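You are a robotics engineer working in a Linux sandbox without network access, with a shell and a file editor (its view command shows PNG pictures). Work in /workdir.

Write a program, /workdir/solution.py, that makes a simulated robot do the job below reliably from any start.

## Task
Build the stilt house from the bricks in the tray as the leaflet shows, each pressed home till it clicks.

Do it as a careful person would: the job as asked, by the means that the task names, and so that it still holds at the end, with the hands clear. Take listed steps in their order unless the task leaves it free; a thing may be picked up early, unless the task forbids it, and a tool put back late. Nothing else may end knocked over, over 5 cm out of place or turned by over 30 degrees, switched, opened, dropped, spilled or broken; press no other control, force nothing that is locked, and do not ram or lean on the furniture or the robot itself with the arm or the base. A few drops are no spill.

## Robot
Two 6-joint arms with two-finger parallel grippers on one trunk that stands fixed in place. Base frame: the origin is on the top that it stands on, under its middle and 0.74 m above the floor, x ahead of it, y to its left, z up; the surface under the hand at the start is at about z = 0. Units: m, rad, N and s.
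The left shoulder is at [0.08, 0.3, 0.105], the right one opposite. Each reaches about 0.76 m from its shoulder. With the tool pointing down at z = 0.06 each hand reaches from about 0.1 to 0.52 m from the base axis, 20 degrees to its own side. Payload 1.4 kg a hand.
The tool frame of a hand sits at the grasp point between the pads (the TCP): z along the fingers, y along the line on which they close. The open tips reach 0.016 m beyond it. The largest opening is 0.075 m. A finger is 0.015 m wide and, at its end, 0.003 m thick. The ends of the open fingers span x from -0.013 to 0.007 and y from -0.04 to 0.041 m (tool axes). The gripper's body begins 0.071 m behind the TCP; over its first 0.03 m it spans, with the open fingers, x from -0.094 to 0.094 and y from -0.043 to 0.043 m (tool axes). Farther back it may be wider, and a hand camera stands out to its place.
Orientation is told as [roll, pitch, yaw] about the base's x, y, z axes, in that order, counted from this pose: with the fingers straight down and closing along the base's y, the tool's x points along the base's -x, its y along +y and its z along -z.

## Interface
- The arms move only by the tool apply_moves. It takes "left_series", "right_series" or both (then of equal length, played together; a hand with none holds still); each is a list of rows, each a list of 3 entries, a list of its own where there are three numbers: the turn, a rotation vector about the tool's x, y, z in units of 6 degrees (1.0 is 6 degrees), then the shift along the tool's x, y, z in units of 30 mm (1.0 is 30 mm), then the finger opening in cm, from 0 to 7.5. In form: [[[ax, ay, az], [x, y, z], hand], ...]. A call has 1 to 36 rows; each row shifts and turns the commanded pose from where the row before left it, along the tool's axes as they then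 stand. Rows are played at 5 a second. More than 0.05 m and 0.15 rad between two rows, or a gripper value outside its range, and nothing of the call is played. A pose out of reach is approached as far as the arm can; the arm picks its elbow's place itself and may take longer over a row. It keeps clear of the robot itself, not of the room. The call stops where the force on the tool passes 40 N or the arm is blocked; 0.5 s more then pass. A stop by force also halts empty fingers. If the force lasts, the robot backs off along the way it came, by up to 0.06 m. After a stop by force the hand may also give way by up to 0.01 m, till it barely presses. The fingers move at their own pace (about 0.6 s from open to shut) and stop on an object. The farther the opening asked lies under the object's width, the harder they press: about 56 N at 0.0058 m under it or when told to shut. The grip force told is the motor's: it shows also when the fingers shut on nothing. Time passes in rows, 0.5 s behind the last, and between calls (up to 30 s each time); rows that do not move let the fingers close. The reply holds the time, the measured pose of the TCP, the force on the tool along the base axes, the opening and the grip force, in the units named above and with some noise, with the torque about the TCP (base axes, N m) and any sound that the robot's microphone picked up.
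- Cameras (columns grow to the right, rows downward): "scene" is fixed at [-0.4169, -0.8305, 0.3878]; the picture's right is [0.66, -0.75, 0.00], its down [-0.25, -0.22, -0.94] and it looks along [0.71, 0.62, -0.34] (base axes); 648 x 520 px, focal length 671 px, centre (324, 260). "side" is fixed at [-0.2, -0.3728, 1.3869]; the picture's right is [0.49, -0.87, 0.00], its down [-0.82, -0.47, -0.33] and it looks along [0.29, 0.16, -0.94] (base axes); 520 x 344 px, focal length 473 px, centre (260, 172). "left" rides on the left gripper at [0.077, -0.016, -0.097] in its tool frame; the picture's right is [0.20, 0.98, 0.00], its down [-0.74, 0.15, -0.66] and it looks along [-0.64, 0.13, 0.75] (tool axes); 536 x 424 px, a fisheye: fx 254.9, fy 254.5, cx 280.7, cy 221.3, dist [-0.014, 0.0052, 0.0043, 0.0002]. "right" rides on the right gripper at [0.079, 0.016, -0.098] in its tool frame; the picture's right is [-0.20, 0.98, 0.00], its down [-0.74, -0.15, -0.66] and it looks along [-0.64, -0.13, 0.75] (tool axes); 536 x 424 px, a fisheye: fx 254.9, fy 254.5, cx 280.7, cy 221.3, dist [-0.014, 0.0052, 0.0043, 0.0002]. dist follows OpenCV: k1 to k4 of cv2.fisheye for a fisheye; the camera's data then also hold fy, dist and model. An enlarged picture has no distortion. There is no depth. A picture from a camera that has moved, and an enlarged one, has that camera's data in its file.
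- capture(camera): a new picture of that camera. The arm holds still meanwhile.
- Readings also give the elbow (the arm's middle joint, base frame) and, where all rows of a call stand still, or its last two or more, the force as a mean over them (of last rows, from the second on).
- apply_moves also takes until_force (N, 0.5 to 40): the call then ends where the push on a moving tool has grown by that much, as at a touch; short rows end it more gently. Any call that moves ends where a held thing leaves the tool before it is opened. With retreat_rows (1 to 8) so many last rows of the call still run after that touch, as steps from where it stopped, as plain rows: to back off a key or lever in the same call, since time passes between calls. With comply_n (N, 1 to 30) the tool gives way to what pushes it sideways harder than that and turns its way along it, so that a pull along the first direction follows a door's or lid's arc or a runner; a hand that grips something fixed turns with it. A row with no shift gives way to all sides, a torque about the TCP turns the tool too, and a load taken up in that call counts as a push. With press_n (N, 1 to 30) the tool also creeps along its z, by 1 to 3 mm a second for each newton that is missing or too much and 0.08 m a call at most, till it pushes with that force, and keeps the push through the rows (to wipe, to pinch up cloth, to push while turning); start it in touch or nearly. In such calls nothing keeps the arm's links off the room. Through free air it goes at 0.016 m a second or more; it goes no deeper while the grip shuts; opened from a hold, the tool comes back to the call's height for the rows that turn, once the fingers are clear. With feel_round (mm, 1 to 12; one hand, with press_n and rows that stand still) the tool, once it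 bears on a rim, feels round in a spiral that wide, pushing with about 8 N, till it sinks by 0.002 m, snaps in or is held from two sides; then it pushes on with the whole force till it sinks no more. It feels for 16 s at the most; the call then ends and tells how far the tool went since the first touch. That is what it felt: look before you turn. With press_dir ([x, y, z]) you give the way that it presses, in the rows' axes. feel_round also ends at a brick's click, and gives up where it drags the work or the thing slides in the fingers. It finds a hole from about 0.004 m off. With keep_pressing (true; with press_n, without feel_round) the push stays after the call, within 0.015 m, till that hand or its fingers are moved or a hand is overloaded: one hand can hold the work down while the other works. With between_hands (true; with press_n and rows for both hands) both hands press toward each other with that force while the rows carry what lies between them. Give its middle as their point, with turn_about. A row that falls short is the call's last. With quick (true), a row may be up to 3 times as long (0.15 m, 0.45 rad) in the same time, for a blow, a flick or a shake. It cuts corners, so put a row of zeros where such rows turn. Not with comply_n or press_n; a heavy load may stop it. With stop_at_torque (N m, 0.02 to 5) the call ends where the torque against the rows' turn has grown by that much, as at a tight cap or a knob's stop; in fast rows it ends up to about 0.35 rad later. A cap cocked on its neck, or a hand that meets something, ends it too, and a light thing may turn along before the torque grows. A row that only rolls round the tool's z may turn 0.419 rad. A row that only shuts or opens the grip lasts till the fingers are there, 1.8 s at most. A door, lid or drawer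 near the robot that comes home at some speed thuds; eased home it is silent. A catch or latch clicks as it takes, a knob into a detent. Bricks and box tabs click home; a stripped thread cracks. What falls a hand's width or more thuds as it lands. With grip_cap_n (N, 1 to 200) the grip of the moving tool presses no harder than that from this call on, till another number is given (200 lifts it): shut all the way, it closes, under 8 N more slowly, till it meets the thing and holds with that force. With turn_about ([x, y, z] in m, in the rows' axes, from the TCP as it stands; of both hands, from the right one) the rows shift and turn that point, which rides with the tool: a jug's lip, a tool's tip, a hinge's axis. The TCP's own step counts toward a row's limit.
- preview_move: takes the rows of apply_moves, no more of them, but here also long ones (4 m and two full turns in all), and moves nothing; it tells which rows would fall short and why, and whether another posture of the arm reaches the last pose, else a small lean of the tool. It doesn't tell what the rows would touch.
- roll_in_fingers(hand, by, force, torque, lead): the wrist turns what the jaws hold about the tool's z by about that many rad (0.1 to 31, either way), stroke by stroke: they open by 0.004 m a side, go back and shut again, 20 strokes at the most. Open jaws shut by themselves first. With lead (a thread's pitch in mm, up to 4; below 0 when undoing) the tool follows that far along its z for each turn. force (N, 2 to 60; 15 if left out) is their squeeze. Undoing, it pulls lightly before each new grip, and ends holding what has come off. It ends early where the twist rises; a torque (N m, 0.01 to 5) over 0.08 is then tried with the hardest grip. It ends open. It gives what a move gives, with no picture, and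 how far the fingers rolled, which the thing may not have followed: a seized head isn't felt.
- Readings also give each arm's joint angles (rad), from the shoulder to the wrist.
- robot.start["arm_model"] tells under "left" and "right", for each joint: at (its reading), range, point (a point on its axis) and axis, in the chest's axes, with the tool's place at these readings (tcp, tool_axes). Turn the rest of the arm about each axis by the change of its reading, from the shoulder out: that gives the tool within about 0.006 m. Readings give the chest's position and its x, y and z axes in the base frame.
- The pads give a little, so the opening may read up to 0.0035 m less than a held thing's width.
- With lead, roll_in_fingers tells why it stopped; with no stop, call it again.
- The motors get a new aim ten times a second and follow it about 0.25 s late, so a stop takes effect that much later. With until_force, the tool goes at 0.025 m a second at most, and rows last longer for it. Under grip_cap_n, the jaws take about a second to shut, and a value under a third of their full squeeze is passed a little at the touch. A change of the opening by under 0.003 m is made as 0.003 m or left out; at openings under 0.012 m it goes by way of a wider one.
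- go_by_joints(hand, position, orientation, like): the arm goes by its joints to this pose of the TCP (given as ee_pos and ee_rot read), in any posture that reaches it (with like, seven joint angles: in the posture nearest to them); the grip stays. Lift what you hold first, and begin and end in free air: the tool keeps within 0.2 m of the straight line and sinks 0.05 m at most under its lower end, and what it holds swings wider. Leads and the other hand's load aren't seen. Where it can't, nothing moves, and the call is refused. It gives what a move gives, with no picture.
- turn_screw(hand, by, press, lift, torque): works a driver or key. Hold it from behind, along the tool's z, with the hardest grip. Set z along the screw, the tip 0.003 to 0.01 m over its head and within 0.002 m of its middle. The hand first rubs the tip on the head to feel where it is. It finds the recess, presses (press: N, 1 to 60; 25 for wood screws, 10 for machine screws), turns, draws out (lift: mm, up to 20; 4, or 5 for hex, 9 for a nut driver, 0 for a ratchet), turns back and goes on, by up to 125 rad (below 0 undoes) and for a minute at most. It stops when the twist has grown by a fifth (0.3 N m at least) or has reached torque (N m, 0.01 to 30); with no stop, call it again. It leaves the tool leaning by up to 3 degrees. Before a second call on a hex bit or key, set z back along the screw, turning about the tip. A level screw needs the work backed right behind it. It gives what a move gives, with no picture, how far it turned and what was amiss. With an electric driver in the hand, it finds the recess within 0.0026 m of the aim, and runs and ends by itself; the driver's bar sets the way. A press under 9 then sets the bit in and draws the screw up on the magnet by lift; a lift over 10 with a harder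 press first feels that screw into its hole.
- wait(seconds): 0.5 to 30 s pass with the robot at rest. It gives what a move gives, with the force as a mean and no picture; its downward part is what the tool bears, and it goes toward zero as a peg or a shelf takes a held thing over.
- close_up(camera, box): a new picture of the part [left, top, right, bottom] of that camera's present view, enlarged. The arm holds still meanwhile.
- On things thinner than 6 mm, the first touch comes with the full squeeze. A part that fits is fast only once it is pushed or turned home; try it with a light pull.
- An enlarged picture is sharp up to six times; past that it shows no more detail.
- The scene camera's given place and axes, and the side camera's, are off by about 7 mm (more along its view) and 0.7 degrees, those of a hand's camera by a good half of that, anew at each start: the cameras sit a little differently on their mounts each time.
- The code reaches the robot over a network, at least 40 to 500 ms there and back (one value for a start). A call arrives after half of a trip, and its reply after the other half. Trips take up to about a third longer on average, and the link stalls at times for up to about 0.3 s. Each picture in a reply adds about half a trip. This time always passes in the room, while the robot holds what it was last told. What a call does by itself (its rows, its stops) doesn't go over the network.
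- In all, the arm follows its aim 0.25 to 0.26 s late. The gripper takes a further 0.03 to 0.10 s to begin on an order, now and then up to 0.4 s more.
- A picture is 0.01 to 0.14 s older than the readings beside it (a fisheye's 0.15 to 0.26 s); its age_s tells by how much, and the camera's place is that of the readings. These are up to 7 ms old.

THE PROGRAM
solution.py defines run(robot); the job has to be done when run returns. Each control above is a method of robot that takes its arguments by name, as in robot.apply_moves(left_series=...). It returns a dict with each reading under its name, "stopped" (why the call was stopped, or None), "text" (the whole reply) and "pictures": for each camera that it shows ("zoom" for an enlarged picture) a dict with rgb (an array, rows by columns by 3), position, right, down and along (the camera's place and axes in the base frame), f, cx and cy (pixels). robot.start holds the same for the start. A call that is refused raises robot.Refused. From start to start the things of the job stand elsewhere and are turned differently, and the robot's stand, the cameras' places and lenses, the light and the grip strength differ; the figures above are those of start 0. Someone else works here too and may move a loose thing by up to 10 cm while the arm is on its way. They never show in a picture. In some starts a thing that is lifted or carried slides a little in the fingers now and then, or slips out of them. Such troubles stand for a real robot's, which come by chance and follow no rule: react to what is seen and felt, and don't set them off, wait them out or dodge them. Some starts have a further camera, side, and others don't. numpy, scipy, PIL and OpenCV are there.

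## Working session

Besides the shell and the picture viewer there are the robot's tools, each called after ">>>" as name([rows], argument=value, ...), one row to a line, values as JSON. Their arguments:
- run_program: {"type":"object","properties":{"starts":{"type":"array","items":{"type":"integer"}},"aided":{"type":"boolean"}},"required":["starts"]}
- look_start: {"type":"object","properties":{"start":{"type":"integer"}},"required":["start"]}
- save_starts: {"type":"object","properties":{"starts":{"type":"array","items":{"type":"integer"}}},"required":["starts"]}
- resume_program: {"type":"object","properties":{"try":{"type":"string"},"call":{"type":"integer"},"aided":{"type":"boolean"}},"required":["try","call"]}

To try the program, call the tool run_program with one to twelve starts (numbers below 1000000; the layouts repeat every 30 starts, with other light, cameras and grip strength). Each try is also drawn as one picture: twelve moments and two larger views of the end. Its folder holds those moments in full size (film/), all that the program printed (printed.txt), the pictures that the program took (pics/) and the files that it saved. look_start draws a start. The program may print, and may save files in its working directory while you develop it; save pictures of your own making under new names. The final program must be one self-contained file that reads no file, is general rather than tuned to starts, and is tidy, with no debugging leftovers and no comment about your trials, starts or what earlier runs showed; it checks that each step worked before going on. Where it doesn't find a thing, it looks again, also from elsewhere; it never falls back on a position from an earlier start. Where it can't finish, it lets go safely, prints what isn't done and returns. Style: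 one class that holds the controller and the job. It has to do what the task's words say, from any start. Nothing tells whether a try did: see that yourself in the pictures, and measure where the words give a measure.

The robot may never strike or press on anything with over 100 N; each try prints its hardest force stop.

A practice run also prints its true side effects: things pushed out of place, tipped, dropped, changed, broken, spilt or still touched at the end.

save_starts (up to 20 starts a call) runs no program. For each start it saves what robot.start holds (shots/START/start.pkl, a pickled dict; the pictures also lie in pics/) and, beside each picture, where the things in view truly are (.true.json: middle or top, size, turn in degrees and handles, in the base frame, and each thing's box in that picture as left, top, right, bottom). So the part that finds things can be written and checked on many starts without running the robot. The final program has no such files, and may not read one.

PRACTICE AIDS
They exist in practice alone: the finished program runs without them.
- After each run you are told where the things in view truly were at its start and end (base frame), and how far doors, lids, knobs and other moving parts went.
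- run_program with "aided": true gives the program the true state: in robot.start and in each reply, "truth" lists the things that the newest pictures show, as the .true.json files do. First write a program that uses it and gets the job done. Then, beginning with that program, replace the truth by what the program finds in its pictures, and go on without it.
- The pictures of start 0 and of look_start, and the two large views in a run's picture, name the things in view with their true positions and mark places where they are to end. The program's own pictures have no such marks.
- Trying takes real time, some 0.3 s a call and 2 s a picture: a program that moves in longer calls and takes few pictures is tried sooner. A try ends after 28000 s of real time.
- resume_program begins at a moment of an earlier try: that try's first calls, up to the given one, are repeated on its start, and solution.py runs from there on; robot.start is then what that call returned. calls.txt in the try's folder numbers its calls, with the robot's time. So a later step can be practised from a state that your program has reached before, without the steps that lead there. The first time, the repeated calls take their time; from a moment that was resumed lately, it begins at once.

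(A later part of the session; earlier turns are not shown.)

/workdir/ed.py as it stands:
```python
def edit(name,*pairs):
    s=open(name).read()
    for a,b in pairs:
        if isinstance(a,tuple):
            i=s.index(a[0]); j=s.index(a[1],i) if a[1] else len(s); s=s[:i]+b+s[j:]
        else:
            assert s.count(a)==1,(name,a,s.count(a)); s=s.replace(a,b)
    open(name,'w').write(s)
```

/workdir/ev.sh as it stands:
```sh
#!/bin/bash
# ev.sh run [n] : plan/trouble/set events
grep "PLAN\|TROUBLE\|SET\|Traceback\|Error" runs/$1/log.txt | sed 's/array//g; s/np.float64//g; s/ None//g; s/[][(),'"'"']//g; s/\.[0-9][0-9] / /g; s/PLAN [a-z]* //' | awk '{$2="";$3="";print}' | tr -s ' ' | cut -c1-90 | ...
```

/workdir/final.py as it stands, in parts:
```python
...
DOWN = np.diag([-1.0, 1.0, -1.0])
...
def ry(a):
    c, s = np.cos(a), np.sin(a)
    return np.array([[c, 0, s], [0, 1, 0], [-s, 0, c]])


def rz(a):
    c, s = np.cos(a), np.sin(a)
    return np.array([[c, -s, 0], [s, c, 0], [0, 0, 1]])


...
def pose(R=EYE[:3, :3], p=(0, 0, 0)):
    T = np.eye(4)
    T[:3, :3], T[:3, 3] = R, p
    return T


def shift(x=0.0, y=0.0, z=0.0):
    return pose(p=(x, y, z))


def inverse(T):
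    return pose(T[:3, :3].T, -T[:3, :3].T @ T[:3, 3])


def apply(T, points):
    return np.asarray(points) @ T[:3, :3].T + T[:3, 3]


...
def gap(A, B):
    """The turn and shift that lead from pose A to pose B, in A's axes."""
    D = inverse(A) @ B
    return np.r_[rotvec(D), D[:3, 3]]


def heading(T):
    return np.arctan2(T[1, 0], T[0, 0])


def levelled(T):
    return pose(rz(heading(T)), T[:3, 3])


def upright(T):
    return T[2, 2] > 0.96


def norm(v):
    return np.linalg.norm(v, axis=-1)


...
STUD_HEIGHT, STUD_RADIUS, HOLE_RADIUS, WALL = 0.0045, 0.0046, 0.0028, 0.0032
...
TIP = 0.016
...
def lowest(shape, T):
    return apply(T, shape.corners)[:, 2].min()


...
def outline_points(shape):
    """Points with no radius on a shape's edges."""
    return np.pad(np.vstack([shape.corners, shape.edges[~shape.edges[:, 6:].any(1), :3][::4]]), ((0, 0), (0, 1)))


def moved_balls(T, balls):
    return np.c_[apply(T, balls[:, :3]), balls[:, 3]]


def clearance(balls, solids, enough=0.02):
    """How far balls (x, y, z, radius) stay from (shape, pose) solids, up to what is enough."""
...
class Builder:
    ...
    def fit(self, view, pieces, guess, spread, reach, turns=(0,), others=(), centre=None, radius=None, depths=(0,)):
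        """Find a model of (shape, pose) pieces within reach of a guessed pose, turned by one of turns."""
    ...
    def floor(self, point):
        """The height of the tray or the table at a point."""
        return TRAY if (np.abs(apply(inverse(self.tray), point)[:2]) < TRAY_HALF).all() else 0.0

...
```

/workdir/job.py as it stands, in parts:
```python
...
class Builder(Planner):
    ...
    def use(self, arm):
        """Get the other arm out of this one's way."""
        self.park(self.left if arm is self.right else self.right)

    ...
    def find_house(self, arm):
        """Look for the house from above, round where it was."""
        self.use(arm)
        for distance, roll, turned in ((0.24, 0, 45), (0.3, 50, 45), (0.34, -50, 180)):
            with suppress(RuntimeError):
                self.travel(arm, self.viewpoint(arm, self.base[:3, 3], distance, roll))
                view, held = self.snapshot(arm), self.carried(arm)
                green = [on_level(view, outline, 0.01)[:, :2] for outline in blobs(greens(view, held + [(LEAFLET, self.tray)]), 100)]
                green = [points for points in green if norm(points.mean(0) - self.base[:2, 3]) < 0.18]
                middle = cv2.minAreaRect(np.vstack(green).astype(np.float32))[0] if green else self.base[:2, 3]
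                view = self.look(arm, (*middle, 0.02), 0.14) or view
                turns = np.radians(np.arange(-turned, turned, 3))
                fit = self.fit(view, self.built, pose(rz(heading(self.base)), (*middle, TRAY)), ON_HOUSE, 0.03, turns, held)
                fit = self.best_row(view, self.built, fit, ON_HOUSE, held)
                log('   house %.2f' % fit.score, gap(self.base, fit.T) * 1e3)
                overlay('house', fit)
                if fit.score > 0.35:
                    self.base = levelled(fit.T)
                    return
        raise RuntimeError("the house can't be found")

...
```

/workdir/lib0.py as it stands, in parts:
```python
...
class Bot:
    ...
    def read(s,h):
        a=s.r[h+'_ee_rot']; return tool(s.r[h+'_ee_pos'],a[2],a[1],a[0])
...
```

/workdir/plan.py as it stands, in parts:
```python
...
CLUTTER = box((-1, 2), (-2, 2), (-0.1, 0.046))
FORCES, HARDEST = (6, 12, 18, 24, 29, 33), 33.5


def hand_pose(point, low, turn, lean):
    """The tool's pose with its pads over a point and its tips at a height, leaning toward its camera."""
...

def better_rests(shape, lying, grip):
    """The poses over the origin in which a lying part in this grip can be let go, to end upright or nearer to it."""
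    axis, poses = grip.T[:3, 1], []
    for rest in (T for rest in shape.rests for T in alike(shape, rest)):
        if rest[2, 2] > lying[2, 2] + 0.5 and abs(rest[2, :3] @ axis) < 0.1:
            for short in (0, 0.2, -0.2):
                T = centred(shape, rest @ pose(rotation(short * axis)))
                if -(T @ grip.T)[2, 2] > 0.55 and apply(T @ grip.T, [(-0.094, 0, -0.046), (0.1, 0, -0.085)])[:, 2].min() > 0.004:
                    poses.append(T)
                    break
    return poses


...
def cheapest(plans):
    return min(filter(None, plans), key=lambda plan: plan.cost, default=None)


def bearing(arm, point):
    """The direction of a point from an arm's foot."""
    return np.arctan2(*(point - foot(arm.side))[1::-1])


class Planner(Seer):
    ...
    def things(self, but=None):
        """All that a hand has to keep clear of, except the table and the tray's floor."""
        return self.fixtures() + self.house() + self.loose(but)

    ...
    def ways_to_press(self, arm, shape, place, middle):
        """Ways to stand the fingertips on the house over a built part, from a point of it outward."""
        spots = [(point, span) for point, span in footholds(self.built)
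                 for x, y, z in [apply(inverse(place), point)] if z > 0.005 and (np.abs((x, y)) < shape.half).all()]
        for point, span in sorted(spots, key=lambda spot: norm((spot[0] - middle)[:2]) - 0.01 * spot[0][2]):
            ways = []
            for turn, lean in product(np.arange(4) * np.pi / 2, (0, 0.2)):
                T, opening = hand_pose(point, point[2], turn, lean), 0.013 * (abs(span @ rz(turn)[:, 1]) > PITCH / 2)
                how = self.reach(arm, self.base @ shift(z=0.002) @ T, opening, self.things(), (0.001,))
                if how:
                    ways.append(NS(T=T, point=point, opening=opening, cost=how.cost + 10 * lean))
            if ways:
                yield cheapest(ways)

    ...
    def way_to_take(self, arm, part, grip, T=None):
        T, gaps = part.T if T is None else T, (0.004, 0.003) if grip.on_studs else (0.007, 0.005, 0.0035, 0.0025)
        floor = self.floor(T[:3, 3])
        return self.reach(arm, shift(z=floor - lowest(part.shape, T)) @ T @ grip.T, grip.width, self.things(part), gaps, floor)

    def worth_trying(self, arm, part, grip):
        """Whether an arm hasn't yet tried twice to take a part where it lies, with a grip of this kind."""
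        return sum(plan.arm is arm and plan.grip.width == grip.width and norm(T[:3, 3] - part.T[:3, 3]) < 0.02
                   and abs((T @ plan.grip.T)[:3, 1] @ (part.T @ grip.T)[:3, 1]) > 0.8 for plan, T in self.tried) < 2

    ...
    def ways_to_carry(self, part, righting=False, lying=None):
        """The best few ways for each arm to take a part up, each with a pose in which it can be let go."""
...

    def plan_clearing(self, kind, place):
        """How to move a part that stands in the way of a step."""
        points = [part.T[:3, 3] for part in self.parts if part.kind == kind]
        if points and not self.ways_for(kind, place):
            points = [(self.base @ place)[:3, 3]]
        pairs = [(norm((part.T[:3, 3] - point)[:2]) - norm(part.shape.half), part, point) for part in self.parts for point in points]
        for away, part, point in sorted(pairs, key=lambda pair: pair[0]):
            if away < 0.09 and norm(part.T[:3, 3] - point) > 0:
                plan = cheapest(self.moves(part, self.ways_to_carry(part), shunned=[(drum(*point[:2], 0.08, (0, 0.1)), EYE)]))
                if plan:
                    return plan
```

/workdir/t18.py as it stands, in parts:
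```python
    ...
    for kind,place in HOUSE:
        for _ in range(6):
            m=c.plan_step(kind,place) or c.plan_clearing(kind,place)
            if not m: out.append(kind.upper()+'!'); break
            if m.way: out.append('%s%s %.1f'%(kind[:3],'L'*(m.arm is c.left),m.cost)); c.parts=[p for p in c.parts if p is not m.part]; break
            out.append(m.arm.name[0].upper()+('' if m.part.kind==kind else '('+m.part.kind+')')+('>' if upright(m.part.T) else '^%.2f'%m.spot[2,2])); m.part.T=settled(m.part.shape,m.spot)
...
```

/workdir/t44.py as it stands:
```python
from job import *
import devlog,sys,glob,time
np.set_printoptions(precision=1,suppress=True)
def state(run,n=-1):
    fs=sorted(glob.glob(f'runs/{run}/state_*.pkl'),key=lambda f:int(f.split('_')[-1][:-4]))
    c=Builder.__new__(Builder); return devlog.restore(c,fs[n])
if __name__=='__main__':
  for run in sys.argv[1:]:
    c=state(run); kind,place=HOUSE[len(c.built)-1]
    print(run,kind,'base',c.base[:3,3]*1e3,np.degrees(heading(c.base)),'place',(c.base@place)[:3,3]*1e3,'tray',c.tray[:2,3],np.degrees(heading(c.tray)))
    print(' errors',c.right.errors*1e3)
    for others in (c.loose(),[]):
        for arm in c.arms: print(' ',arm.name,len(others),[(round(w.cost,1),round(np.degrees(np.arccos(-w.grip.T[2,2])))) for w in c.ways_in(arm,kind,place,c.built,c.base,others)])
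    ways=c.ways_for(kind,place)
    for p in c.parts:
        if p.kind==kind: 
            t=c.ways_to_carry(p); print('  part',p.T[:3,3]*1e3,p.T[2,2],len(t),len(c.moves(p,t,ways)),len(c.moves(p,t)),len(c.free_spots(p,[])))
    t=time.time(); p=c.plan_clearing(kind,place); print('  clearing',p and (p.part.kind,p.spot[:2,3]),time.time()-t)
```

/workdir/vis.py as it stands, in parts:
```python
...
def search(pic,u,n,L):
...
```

```bash
cd /workdir && cat > t59.py <<'EOF'
import glob,re,sys
for d in sorted(sum((glob.glob(f'/workdir/runs/{a}*') for a in sys.argv[1:]),[])):
    L=open(d+'/log.txt').read().split('\n'); kind=''
    for i,l in enumerate(L):
        w=l.split()
        if len(w)>4 and w[3]=='PLAN': kind=w[4]
        if len(w)>4 and w[3]=='measure' and 'push' in L[i-1] and 'push' in L[i+1] and float(re.search(r'level (\S+)',l)[1])<-3:
            ev=[]
            for m in L[i+1:]:
                if 'push' not in m: break
                ev.append('c' if 'click' in m else 'p' if 'pop' in m else '.')
            ins=next((m for m in L[i:] if 'inspect' in m),'')
            print(d[-3:],kind[:5].ljust(5),L[i-1].split()[4],' '.join('%5.1f'%float(x) for x in re.search(r'off \[(.*?)\]',l)[1].split()),''.join(ev).ljust(10),' '.join('%4.1f'%float(x) for x in re.search(r'\[(.*?)\]',ins)[1].split()[2:]))
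EOF
python3 t59.py 037
```

```text
197 red   18  -1.8  10.4  -3.1  -0.0   0.1   0.5 ..c..      -1.6  0.6 -0.1 -0.6
197 blue  12  -4.4   7.5   0.5  -0.4  -0.2   0.6 ........   -1.2 -0.2  0.1  0.3
197 blue  18  -2.2   7.2  -1.0  -0.6  -0.1   0.6 ....cc.    -1.2 -0.2  0.1  0.3
198 brown 12   2.2   2.5  -1.1   0.3  -0.0   0.1 c..         0.4  0.3  0.1 -0.1
198 beige 18  -1.9  -2.0  -1.9   0.1  -0.0   0.6 ...c..     -0.1  0.2 -0.1  0.5
198 red   18  -3.0  -5.8  -0.8  -0.3   0.1   0.2 c..        -0.7 -0.7 -0.0 -0.8
198 black 18   2.5  -1.3  -0.3   0.3  -0.1   0.6 ........    1.3 -0.9  0.1 -1.6
198 black 24   5.5  -1.6  -1.7   0.3  -0.2  -0.3 ..c..       1.3 -0.9  0.1 -1.6
201 white 12  -2.3   5.3   0.8  -0.2   0.3   0.4 ........   -0.0 -0.3  0.5  0.6
201 white 18  -5.0   2.2   1.9  -0.1   0.3   0.1 .c..       -0.0 -0.3  0.5  0.6
201 white 12  -0.6   4.0  -6.6  -0.2  -0.1   0.2 c..         1.7 -0.1 -0.0  0.2
201 red   18   0.2   5.3   4.6  -0.2   0.1   0.4 ...c..      1.3  0.4 -0.1 -0.5
201 blue  12  -7.5   9.4  -2.1   0.5  -0.4  -0.2 .c..        0.8  0.1 -0.0 -0.1
202 beige 18  -2.7  11.6  -1.2  -0.4   0.0   1.7 c.          1.5 -0.0 -0.1  0.1
202 yello 12  -5.4   7.5   3.9   0.1  -0.2   0.3 c..        -4.1 -0.5 -0.1  0.1
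202 yello 12   4.2 -13.5  18.0   0.3  -0.4   0.6 ..c..      -0.5  0.1 -0.1 -0.2
202 red   18  -2.8   4.8  19.5  -0.1   0.4   0.4 ....c..     0.1  0.4  0.0 -0.3
203 brown 12   2.9  -0.7   0.2  -0.2   0.1   0.5 .c..        0.3 -0.1 -0.0  0.3
203 beige 18   3.5  -1.1  -7.2  -0.5   0.0   0.8 c.         -0.0  0.1 -0.1  0.0
203 red   18  -3.5   3.3   2.1  -0.2   0.0   0.7 .c..       -0.2  0.9 -0.1 -0.8
203 red   18   0.3  -8.4  -5.4   0.6  -0.2   0.5 ..c..      -0.2 -0.2 -0.1 -0.5
203 black 18  -1.2  -1.6   4.6  -0.8   0.0   0.7 ..c..       1.1  0.8 -0.2 -1.4
203 grey  12   3.5  -7.4   0.8   0.7   0.2   0.5 .c..       -0.5  0.6 -0.1  0.8
205 brown 12  -2.4  -1.6  -3.3   0.2  -0.4   0.6 ...c..     -0.0 -0.5  0.1  0.1
205 brown 12  -2.1   1.6  -0.1  -0.2  -0.6   0.5 c..        -0.6  0.2  0.1  0.2
205 white 12   2.1  -2.1  -1.9  -0.0   0.1   0.3 c..        -0.5 -0.2 -0.0  0.0
205 red   18  -9.6 -16.9  -2.9   0.0  -0.2   0.6 .c..       -2.4 -0.1  0.0 -0.3
205 red   18   6.6   2.1   4.9  -0.1   0.3   0.7 ...c..      1.0  0.3  0.0 -0.4
205 black 18  -3.8  -2.1  -1.1   1.1  -0.0   0.7 c..        -0.3 -0.5 -0.0 -1.2
206 brown 12   1.1   5.5  -1.6   0.1   0.4   0.5 c..         0.3 -0.1 -0.0  0.4
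206 white 12   7.5  -5.5  -3.8   0.5  -0.0   0.2 .c..        1.0  0.0 -0.2  0.4
206 red   18   0.0   1.3  -2.0   0.1  -0.2   0.5 ...c..      0.4  0.1 -0.0 -0.2
206 black 18   2.2  12.0   2.0  -0.6   0.1   0.6 .c..        1.2  0.1  0.0 -0.4
206 blue  12   2.0   5.1  -0.3  -1.1  -0.2   0.8 c.          0.9 -0.2  0.1  0.3
207 white 12  -0.6   1.3   4.7   0.2   0.2   0.4 ...c..      0.1 -0.1  0.4  0.3
207 red   24   3.4   5.3   1.6   0.5  -0.1   0.1 .....p..   -0.0  0.7 -0.1 -0.6
207 red   29  14.3  13.9  -2.5   0.6  -0.2  -0.3 .c.......  -0.0  0.7 -0.1 -0.6
207 blue  12 -15.0  -3.3  -1.5   0.2  -1.1   0.8 c.         -0.9 -0.1 -0.4  0.5
208 white 12  -1.7   2.4  -2.0   0.2   0.0   0.3 c..         0.8 -0.1  0.1  0.3
208 yello 12   1.9   3.0   2.3   0.4  -0.1   0.2 c..        -2.5 -0.2 -0.2  0.2
208 red   18   2.8  -5.6  -8.2   0.4  -0.1   0.6 c..         1.0 -0.1  0.0 -0.2
209 brown 12  -2.0   2.0  -2.7   0.1   0.7   0.5 ........    0.9  0.5 -0.0  0.1
209 brown 18  -1.6   2.7  -0.8   0.1   0.6   0.3 ........    0.9  0.5 -0.0  0.1
209 brown 24  -2.1   3.9   0.6   0.2   0.6  -0.0 .c..        0.9  0.5 -0.0  0.1
209 brown 12  -0.2   4.3  -1.1   0.2   0.5   0.5 c..         0.3  0.2  0.2  1.1
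209 beige 18  -4.5  -3.6   1.7   0.5  -0.0   0.9 .          -3.0  0.4  0.1  0.6
209 beige 24  -6.6  -7.9   1.8   0.5  -0.0   0.9 c..        -3.0  0.4  0.1  0.6
209 beige 18  -3.5   9.7  -0.6   0.1   0.3   1.6 c.          0.6 -0.2 -0.1  0.4
209 white 12   3.1  -3.1   0.8   0.2  -0.4   0.4 c..        -0.2  0.0 -0.2  0.3
209 white 12  -4.5   2.8  -0.5   0.4   0.0   0.4 c..        -1.1  0.2  0.1  0.2
209 yello 12   1.3   5.8  -1.5   0.1   0.1   0.3 c..        -0.1 -0.1 -0.2  0.0
209 red   18  -0.4  -1.3  -4.7   0.3  -0.3   0.5 ...c..      0.8  0.4 -0.1 -0.6
209 black 18   0.9  -4.8   4.7   0.8  -0.2   0.8 .          -0.1 -0.6 -0.1 -1.5
209 black 24  -2.8  -8.6   7.2   0.7  -0.1   0.7 ....c..    -0.1 -0.6 -0.1 -1.5
```

```bash
cd /workdir && python3 -c "
import cv2,numpy as np
cv2.imwrite('v/a.jpg',np.hstack([cv2.imread('runs/037_start205/%s_house.jpg'%n) for n in ('0679','0682')]))"; grep -h " house 0" runs/03[157]*/log.txt | awk '{print $5}' | sort | uniq -c | tr '\n' ' '; echo; grep -h TROUBLE runs/037*/log.txt runs/035*/log.txt | cut -c15-70 | sort | uniq -c
```

```text
      2 0.33      20 0.34       8 0.35       3 0.38       1 0.42       4 0.43       3 0.44       4 0.47       3 0.48       2 0.49       1 0.50       9 0.51       7 0.52       2 0.53       1 0.54       3 0.55       1 0.57       3 0.58       3 0.59       1 0.60       2 0.61       7 0.62       1 0.64       1 0.68       1 0.69 
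      1 TROUBLE the beige part can't be taken that way None None
      7 TROUBLE the beige part isn't between the fingers None No
      1 TROUBLE the black part has gone None None
      1 TROUBLE the brown part has gone None None
      4 TROUBLE the fingers don't get down round a part None Non
      1 TROUBLE the grey part can't be taken that way None None
     15 TROUBLE the house can't be found None None
      1 TROUBLE the white part can't be taken that way None None
      2 TROUBLE the white part has gone None None
      1 TROUBLE the white part isn't where it was None None
```

View /workdir/v/a.jpg

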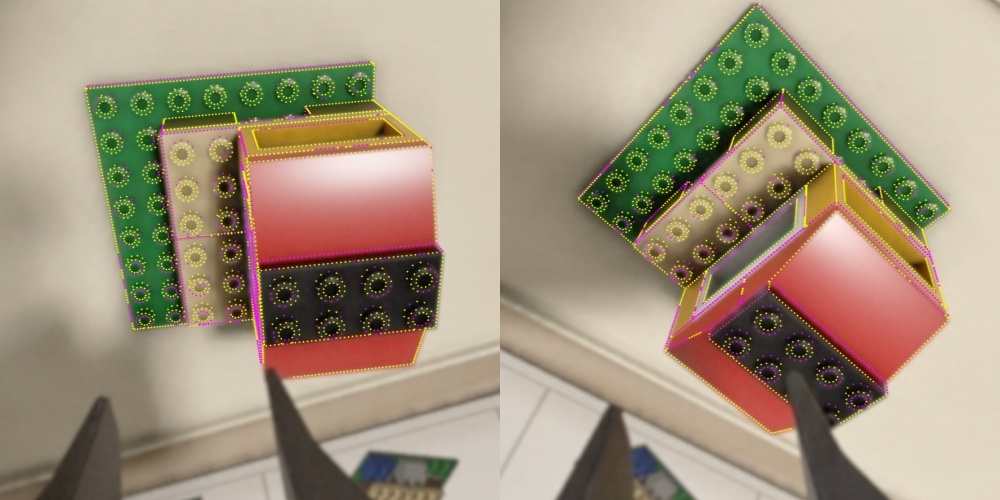

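```bash
cd /workdir && cat > /tmp/e1.py <<'EOF'
from ed import edit
edit('job.py',
('''        """Look for the house from above, round where it was."""
        self.use(arm)
''','''        """Look for the house from above, round where it was; a faint fit counts if it agrees with an earlier one."""
        self.use(arm)
        earlier = [self.base]
'''),
('''                if fit.score > 0.35:
                    self.base = levelled(fit.T)
                    return
''','''                if fit.score > (0.25 if any(norm(gap(T, fit.T)[2:] * (0.1, 1, 1, 0)) < 0.006 for T in earlier) else 0.35):
                    self.base = levelled(fit.T)
                    return
                earlier.append(fit.T)
'''))
EOF
PYTHONPATH=. python3 /tmp/e1.py; ./ev.sh 031_start144; grep " parts " runs/031_start144/log.txt | cut -c1-600; python3 t44.py 031_start144; python3 t18.py 24; ls runs/031_start144 | grep state
```

```text
112 brown right direct 289 -49 1.6 lean 0
137 SET brown 1 -0.4
137 brown right direct 541 -308 1.9 lean 14
181 SET brown 1 -0.3
181 brown right direct 614 -183 2.4 lean 27
208 SET brown 1 -0.1
208 False
245 PLAN brown
277 PLAN brown
345 PLAN brown
 112  142  13 parts [('red', 326, 4, 0.44, 1), ('blue', 343, 72, 0.59, 1), ('yellow', 401, 28, 0.51, 1), ('beige', 249, 84, 0.43, 1), ('yellow', 204, 8, 0.56, 1), ('brown', 290, -50, 0.64, 1), ('white', 86, -113, 0.54, 1), ('red', 579, -239, 0.52, 1), ('brown', 541, -309, 0.54, 1), ('black', 575, -417, 0.56, 1), ('white', 485, -431, 0.61, 1)]
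 245  325  26 parts [('red', 325, 4, 0.44, 1), ('blue', 343, 72, 0.58, 1), ('yellow', 400, 28, 0.52, 1), ('beige', 249, 84, 0.43, 1), ('yellow', 203, 8, 0.57, 1), ('white', 86, -113, 0.53, 1), ('red', 579, -239, 0.53, 1), ('black', 575, -417, 0.57, 1), ('white', 485, -430, 0.6, 1)]
 277  377  29 parts [('red', 325, 4, 0.44, 1), ('blue', 343, 72, 0.58, 1), ('yellow', 400, 28, 0.52, 1), ('beige', 249, 84, 0.43, 1), ('yellow', 203, 8, 0.57, 1), ('white', 86, -113, 0.53, 1), ('red', 579, -239, 0.53, 1), ('black', 575, -417, 0.57, 1), ('white', 485, -430, 0.6, 1), ('grey', 654, -374, 0.5, 1), ('beige', 677, -291, 0.52, 1)]
 345  465  38 parts [('red', 326, 4, 0.44, 1), ('blue', 344, 72, 0.59, 1), ('yellow', 401, 28, 0.52, 1), ('beige', 250, 84, 0.44, 1), ('yellow', 204, 8, 0.57, 1), ('white', 86, -113, 0.53, 1), ('red', 579, -239, 0.53, 1), ('black', 575, -417, 0.56, 1), ('white', 485, -431, 0.61, 1), ('grey', 654, -375, 0.5, 1), ('beige', 677, -292, 0.53, 1)]
031_start144 brown base [ 352.3 -132.2    4.2] -140.97789718348966 place [ 317.4 -139.9   10.6] tray [ 0.4 -0.2] 45.4
 errors [  0.6 -12.1  -4.4 -15.9 -41.4 -24.2   1.1   1.6  20.4  25.4  -6.8   1.2
  -1.9   0.2   0.3   0.2 -10.3  -4.7   0.   -0.    0.    0.4]
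  right 10 [(np.float64(0.8), 0), (np.float64(0.8), 0), (np.float64(0.8), 0), (np.float64(0.8), 0), (np.float64(1.0), 0), (np.float64(1.0), 0), (np.float64(1.0), 0), (np.float64(1.0), 0), (np.float64(1.1), 0), (np.float64(1.1), 0), (np.float64(1.1), 0), (np.float64(1.1), 0), (np.float64(1.2), 14), (np.float64(1.2), 14), (np.float64(1.2), 14), (np.float64(1.2), 14), (np.float64(1.5), 14), (np.float64(1.5), 14), (np.float64(1.5), 14), (np.float64(1.5), 14), (np.float64(1.6), 14), (np.float64(1.6), 14), (np.float64(1.6), 14), (np.float64(1.6), 14), (np.float64(2.0), 27), (np.float64(2.0), 27), (np.float64(2.0), 27), (np.float64(2.0), 27), (np.float64(2.3), 27), (np.float64(2.3), 27), (np.float64(2.3), 27), (np.float64(2.3), 27)]
  left 10 [(np.float64(1.6), 27), (np.float64(1.6), 27), (np.float64(1.6), 27), (np.float64(1.6), 27), (np.float64(1.8), 14), (np.float64(1.8), 14), (np.float64(1.8), 14), (np.float64(1.8), 14)]
  right 0 [(np.float64(0.8), 0), (np.float64(0.8), 0), (np.float64(0.8), 0), (np.float64(0.8), 0), (np.float64(1.0), 0), (np.float64(1.0), 0), (np.float64(1.0), 0), (np.float64(1.0), 0), (np.float64(1.1), 0), (np.float64(1.1), 0), (np.float64(1.1), 0), (np.float64(1.1), 0), (np.float64(1.2), 14), (np.float64(1.2), 14), (np.float64(1.2), 14), (np.float64(1.2), 14), (np.float64(1.5), 14), (np.float64(1.5), 14), (np.float64(1.5), 14), (np.float64(1.5), 14), (np.float64(1.6), 14), (np.float64(1.6), 14), (np.float64(1.6), 14), (np.float64(1.6), 14), (np.float64(2.0), 27), (np.float64(2.0), 27), (np.float64(2.0), 27), (np.float64(2.0), 27), (np.float64(2.3), 27), (np.float64(2.3), 27), (np.float64(2.3), 27), (np.float64(2.3), 27)]
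  left 0 [(np.float64(1.6), 27), (np.float64(1.6), 27), (np.float64(1.6), 27), (np.float64(1.6), 27), (np.float64(1.8), 14), (np.float64(1.8), 14), (np.float64(1.8), 14), (np.float64(1.8), 14)]
  clearing None 1.2874603271484375e-05
24 8s m15 f-141 bro 1.5 bro 1.9 bro 2.3 BROWN! bei 2.0 R(grey)> R(red)> BEIGE! whi 1.7 whi 1.9 yel 2.5 yel 3.1 red 1.8 red 2.0 R> bla 2.4 R> gre 3.2 blu 2.7
state_112.pkl
state_137.pkl
state_181.pkl
state_208.pkl
```

View /workdir/shots/24/pics/000_side.png

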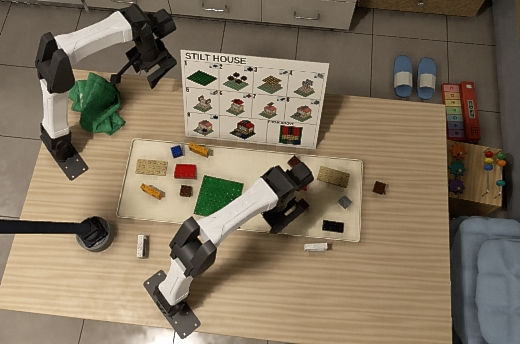

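```bash
cd /workdir && cat > /tmp/e1.py <<'EOF'
from ed import edit
edit('plan.py',
('''def better_rests(shape, lying, grip):''','''def dragging_grips(shape, lying, outward):
    """The ways to stand the lowest edge of the nearly shut fingertips on top of a part, in the same form."""
    up = shape.planes[:, :3] @ lying[2, :3]
    rise = (-(shape.planes @ np.r_[shape.centre, 1])[up > 0.1] / up[up > 0.1]).min()
    top = apply(lying, shape.centre) + (0, 0, rise + 0.5 * STUD_HEIGHT * upright(lying))
    for lean, roll, turn in product((0, 25, 42, 52, 58, 64), (0, 90, -90), (0, -15, 15)):
        R = rz(outward + np.radians(turn)) @ ry(-np.radians(lean)) @ rz(np.radians(roll)) @ DOWN
        tips = np.array([(x, y, TIP) for x in (-0.006, 0.0067) for y in (-0.008, 0.008)]) @ R.T
        T = pose(R, top - tips[tips[:, 2] < tips[:, 2].min() + 0.002].mean(0))
        yield NS(T=inverse(lying) @ T, width=NARROW, cost=lean / 40 + abs(turn) / 60, on_studs=False)


def better_rests(shape, lying, grip):'''),
('''FORCES, HARDEST = (6, 12, 18, 24, 29, 33), 33.5
''','''FORCES, HARDEST = (6, 12, 18, 24, 29, 33), 33.5
# The opening at which the fingertips stand on neighbouring studs.
NARROW = 0.013
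'''),
('''0.013 * (abs(span @''','''NARROW * (abs(span @'''),
('''    def plan_clearing(self, kind, place):''','''    def drags(self, part):
        """Plans for drawing a part by its top to where it can be taken up, the shortest first."""
        outline, solids = outline_points(part.shape), self.things(part)
        start = shift(z=self.floor(part.T[:3, 3]) - lowest(part.shape, part.T)) @ part.T
        least = min(0.003, clearance(moved_balls(start, outline), solids)) - 0.0005
        hands = [(grip.cost + how.cost, arm, grip) for arm in self.arms for grip in dragging_grips(part.shape, part.T, bearing(arm, part.T[:3, 3]))
                 for how in [self.worth_trying(arm, part, grip) and self.way_to_take(arm, part, grip)] if how]
        hands.sort(key=lambda hand: hand[0])
        for length, turn in product((0.03, 0.06, 0.1, 0.14, 0.18), heading(self.tray) + np.arange(24) * np.pi / 12) if hands else ():
            way = [shift(*along * rz(turn)[:, 0]) @ start for along in np.arange(0.01, length + 0.005, 0.01)]
            if all(clearance(moved_balls(T, outline), solids) > least for T in way) and self.ways_to_carry(part, lying=way[-2]):
                for cost, arm, grip in hands:
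                    if all(self.way_to_take(arm, part, grip, T) for T in way):
                        yield NS(part=part, arm=arm, grip=grip, opening=NARROW, step=way[-1] @ inverse(start), cost=cost + 10 * length)
                        break

    def plan_dragging(self, kind):
        parts = [part for part in self.parts if part.kind == kind]
        return cheapest(plan for part in parts for plan in islice(self.drags(part), 2))

    def plan_clearing(self, kind, place):'''))
EOF
PYTHONPATH=. python3 /tmp/e1.py
python3 - <<'EOF'
from ed import edit
edit('t18.py',("c.plan_clearing(kind,place)\n","c.plan_clearing(kind,place) or c.plan_dragging(kind)\n"),
("            if m.way:","            if hasattr(m,'step'): out.append('DRAG%s lean%.0f c%.1f'%((m.step[:2,3]*1e3).round(),np.degrees(np.arccos(-m.grip.T[2,2])),m.cost)); m.part.T=m.step@m.part.T; continue\n            if m.way:"),("range(6)","range(9)"))
EOF
time python3 t18.py 24
```

```text
24 12s m15 f-141 bro 1.5 bro 1.9 bro 2.3 DRAG[-127. -127.] lean58 c4.2 R> bro 1.9 bei 2.0 R(grey)> R(red)> DRAG[-29.   8.] lean42 c2.3 R> bei 4.8 whi 1.7 whi 1.9 yel 2.5 yel 3.1 red 1.8 red 2.0 R> bla 2.4 R> gre 3.2 blu 2.7
real	0m12.348s
user	0m12.410s
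sys	0m0.084s
```

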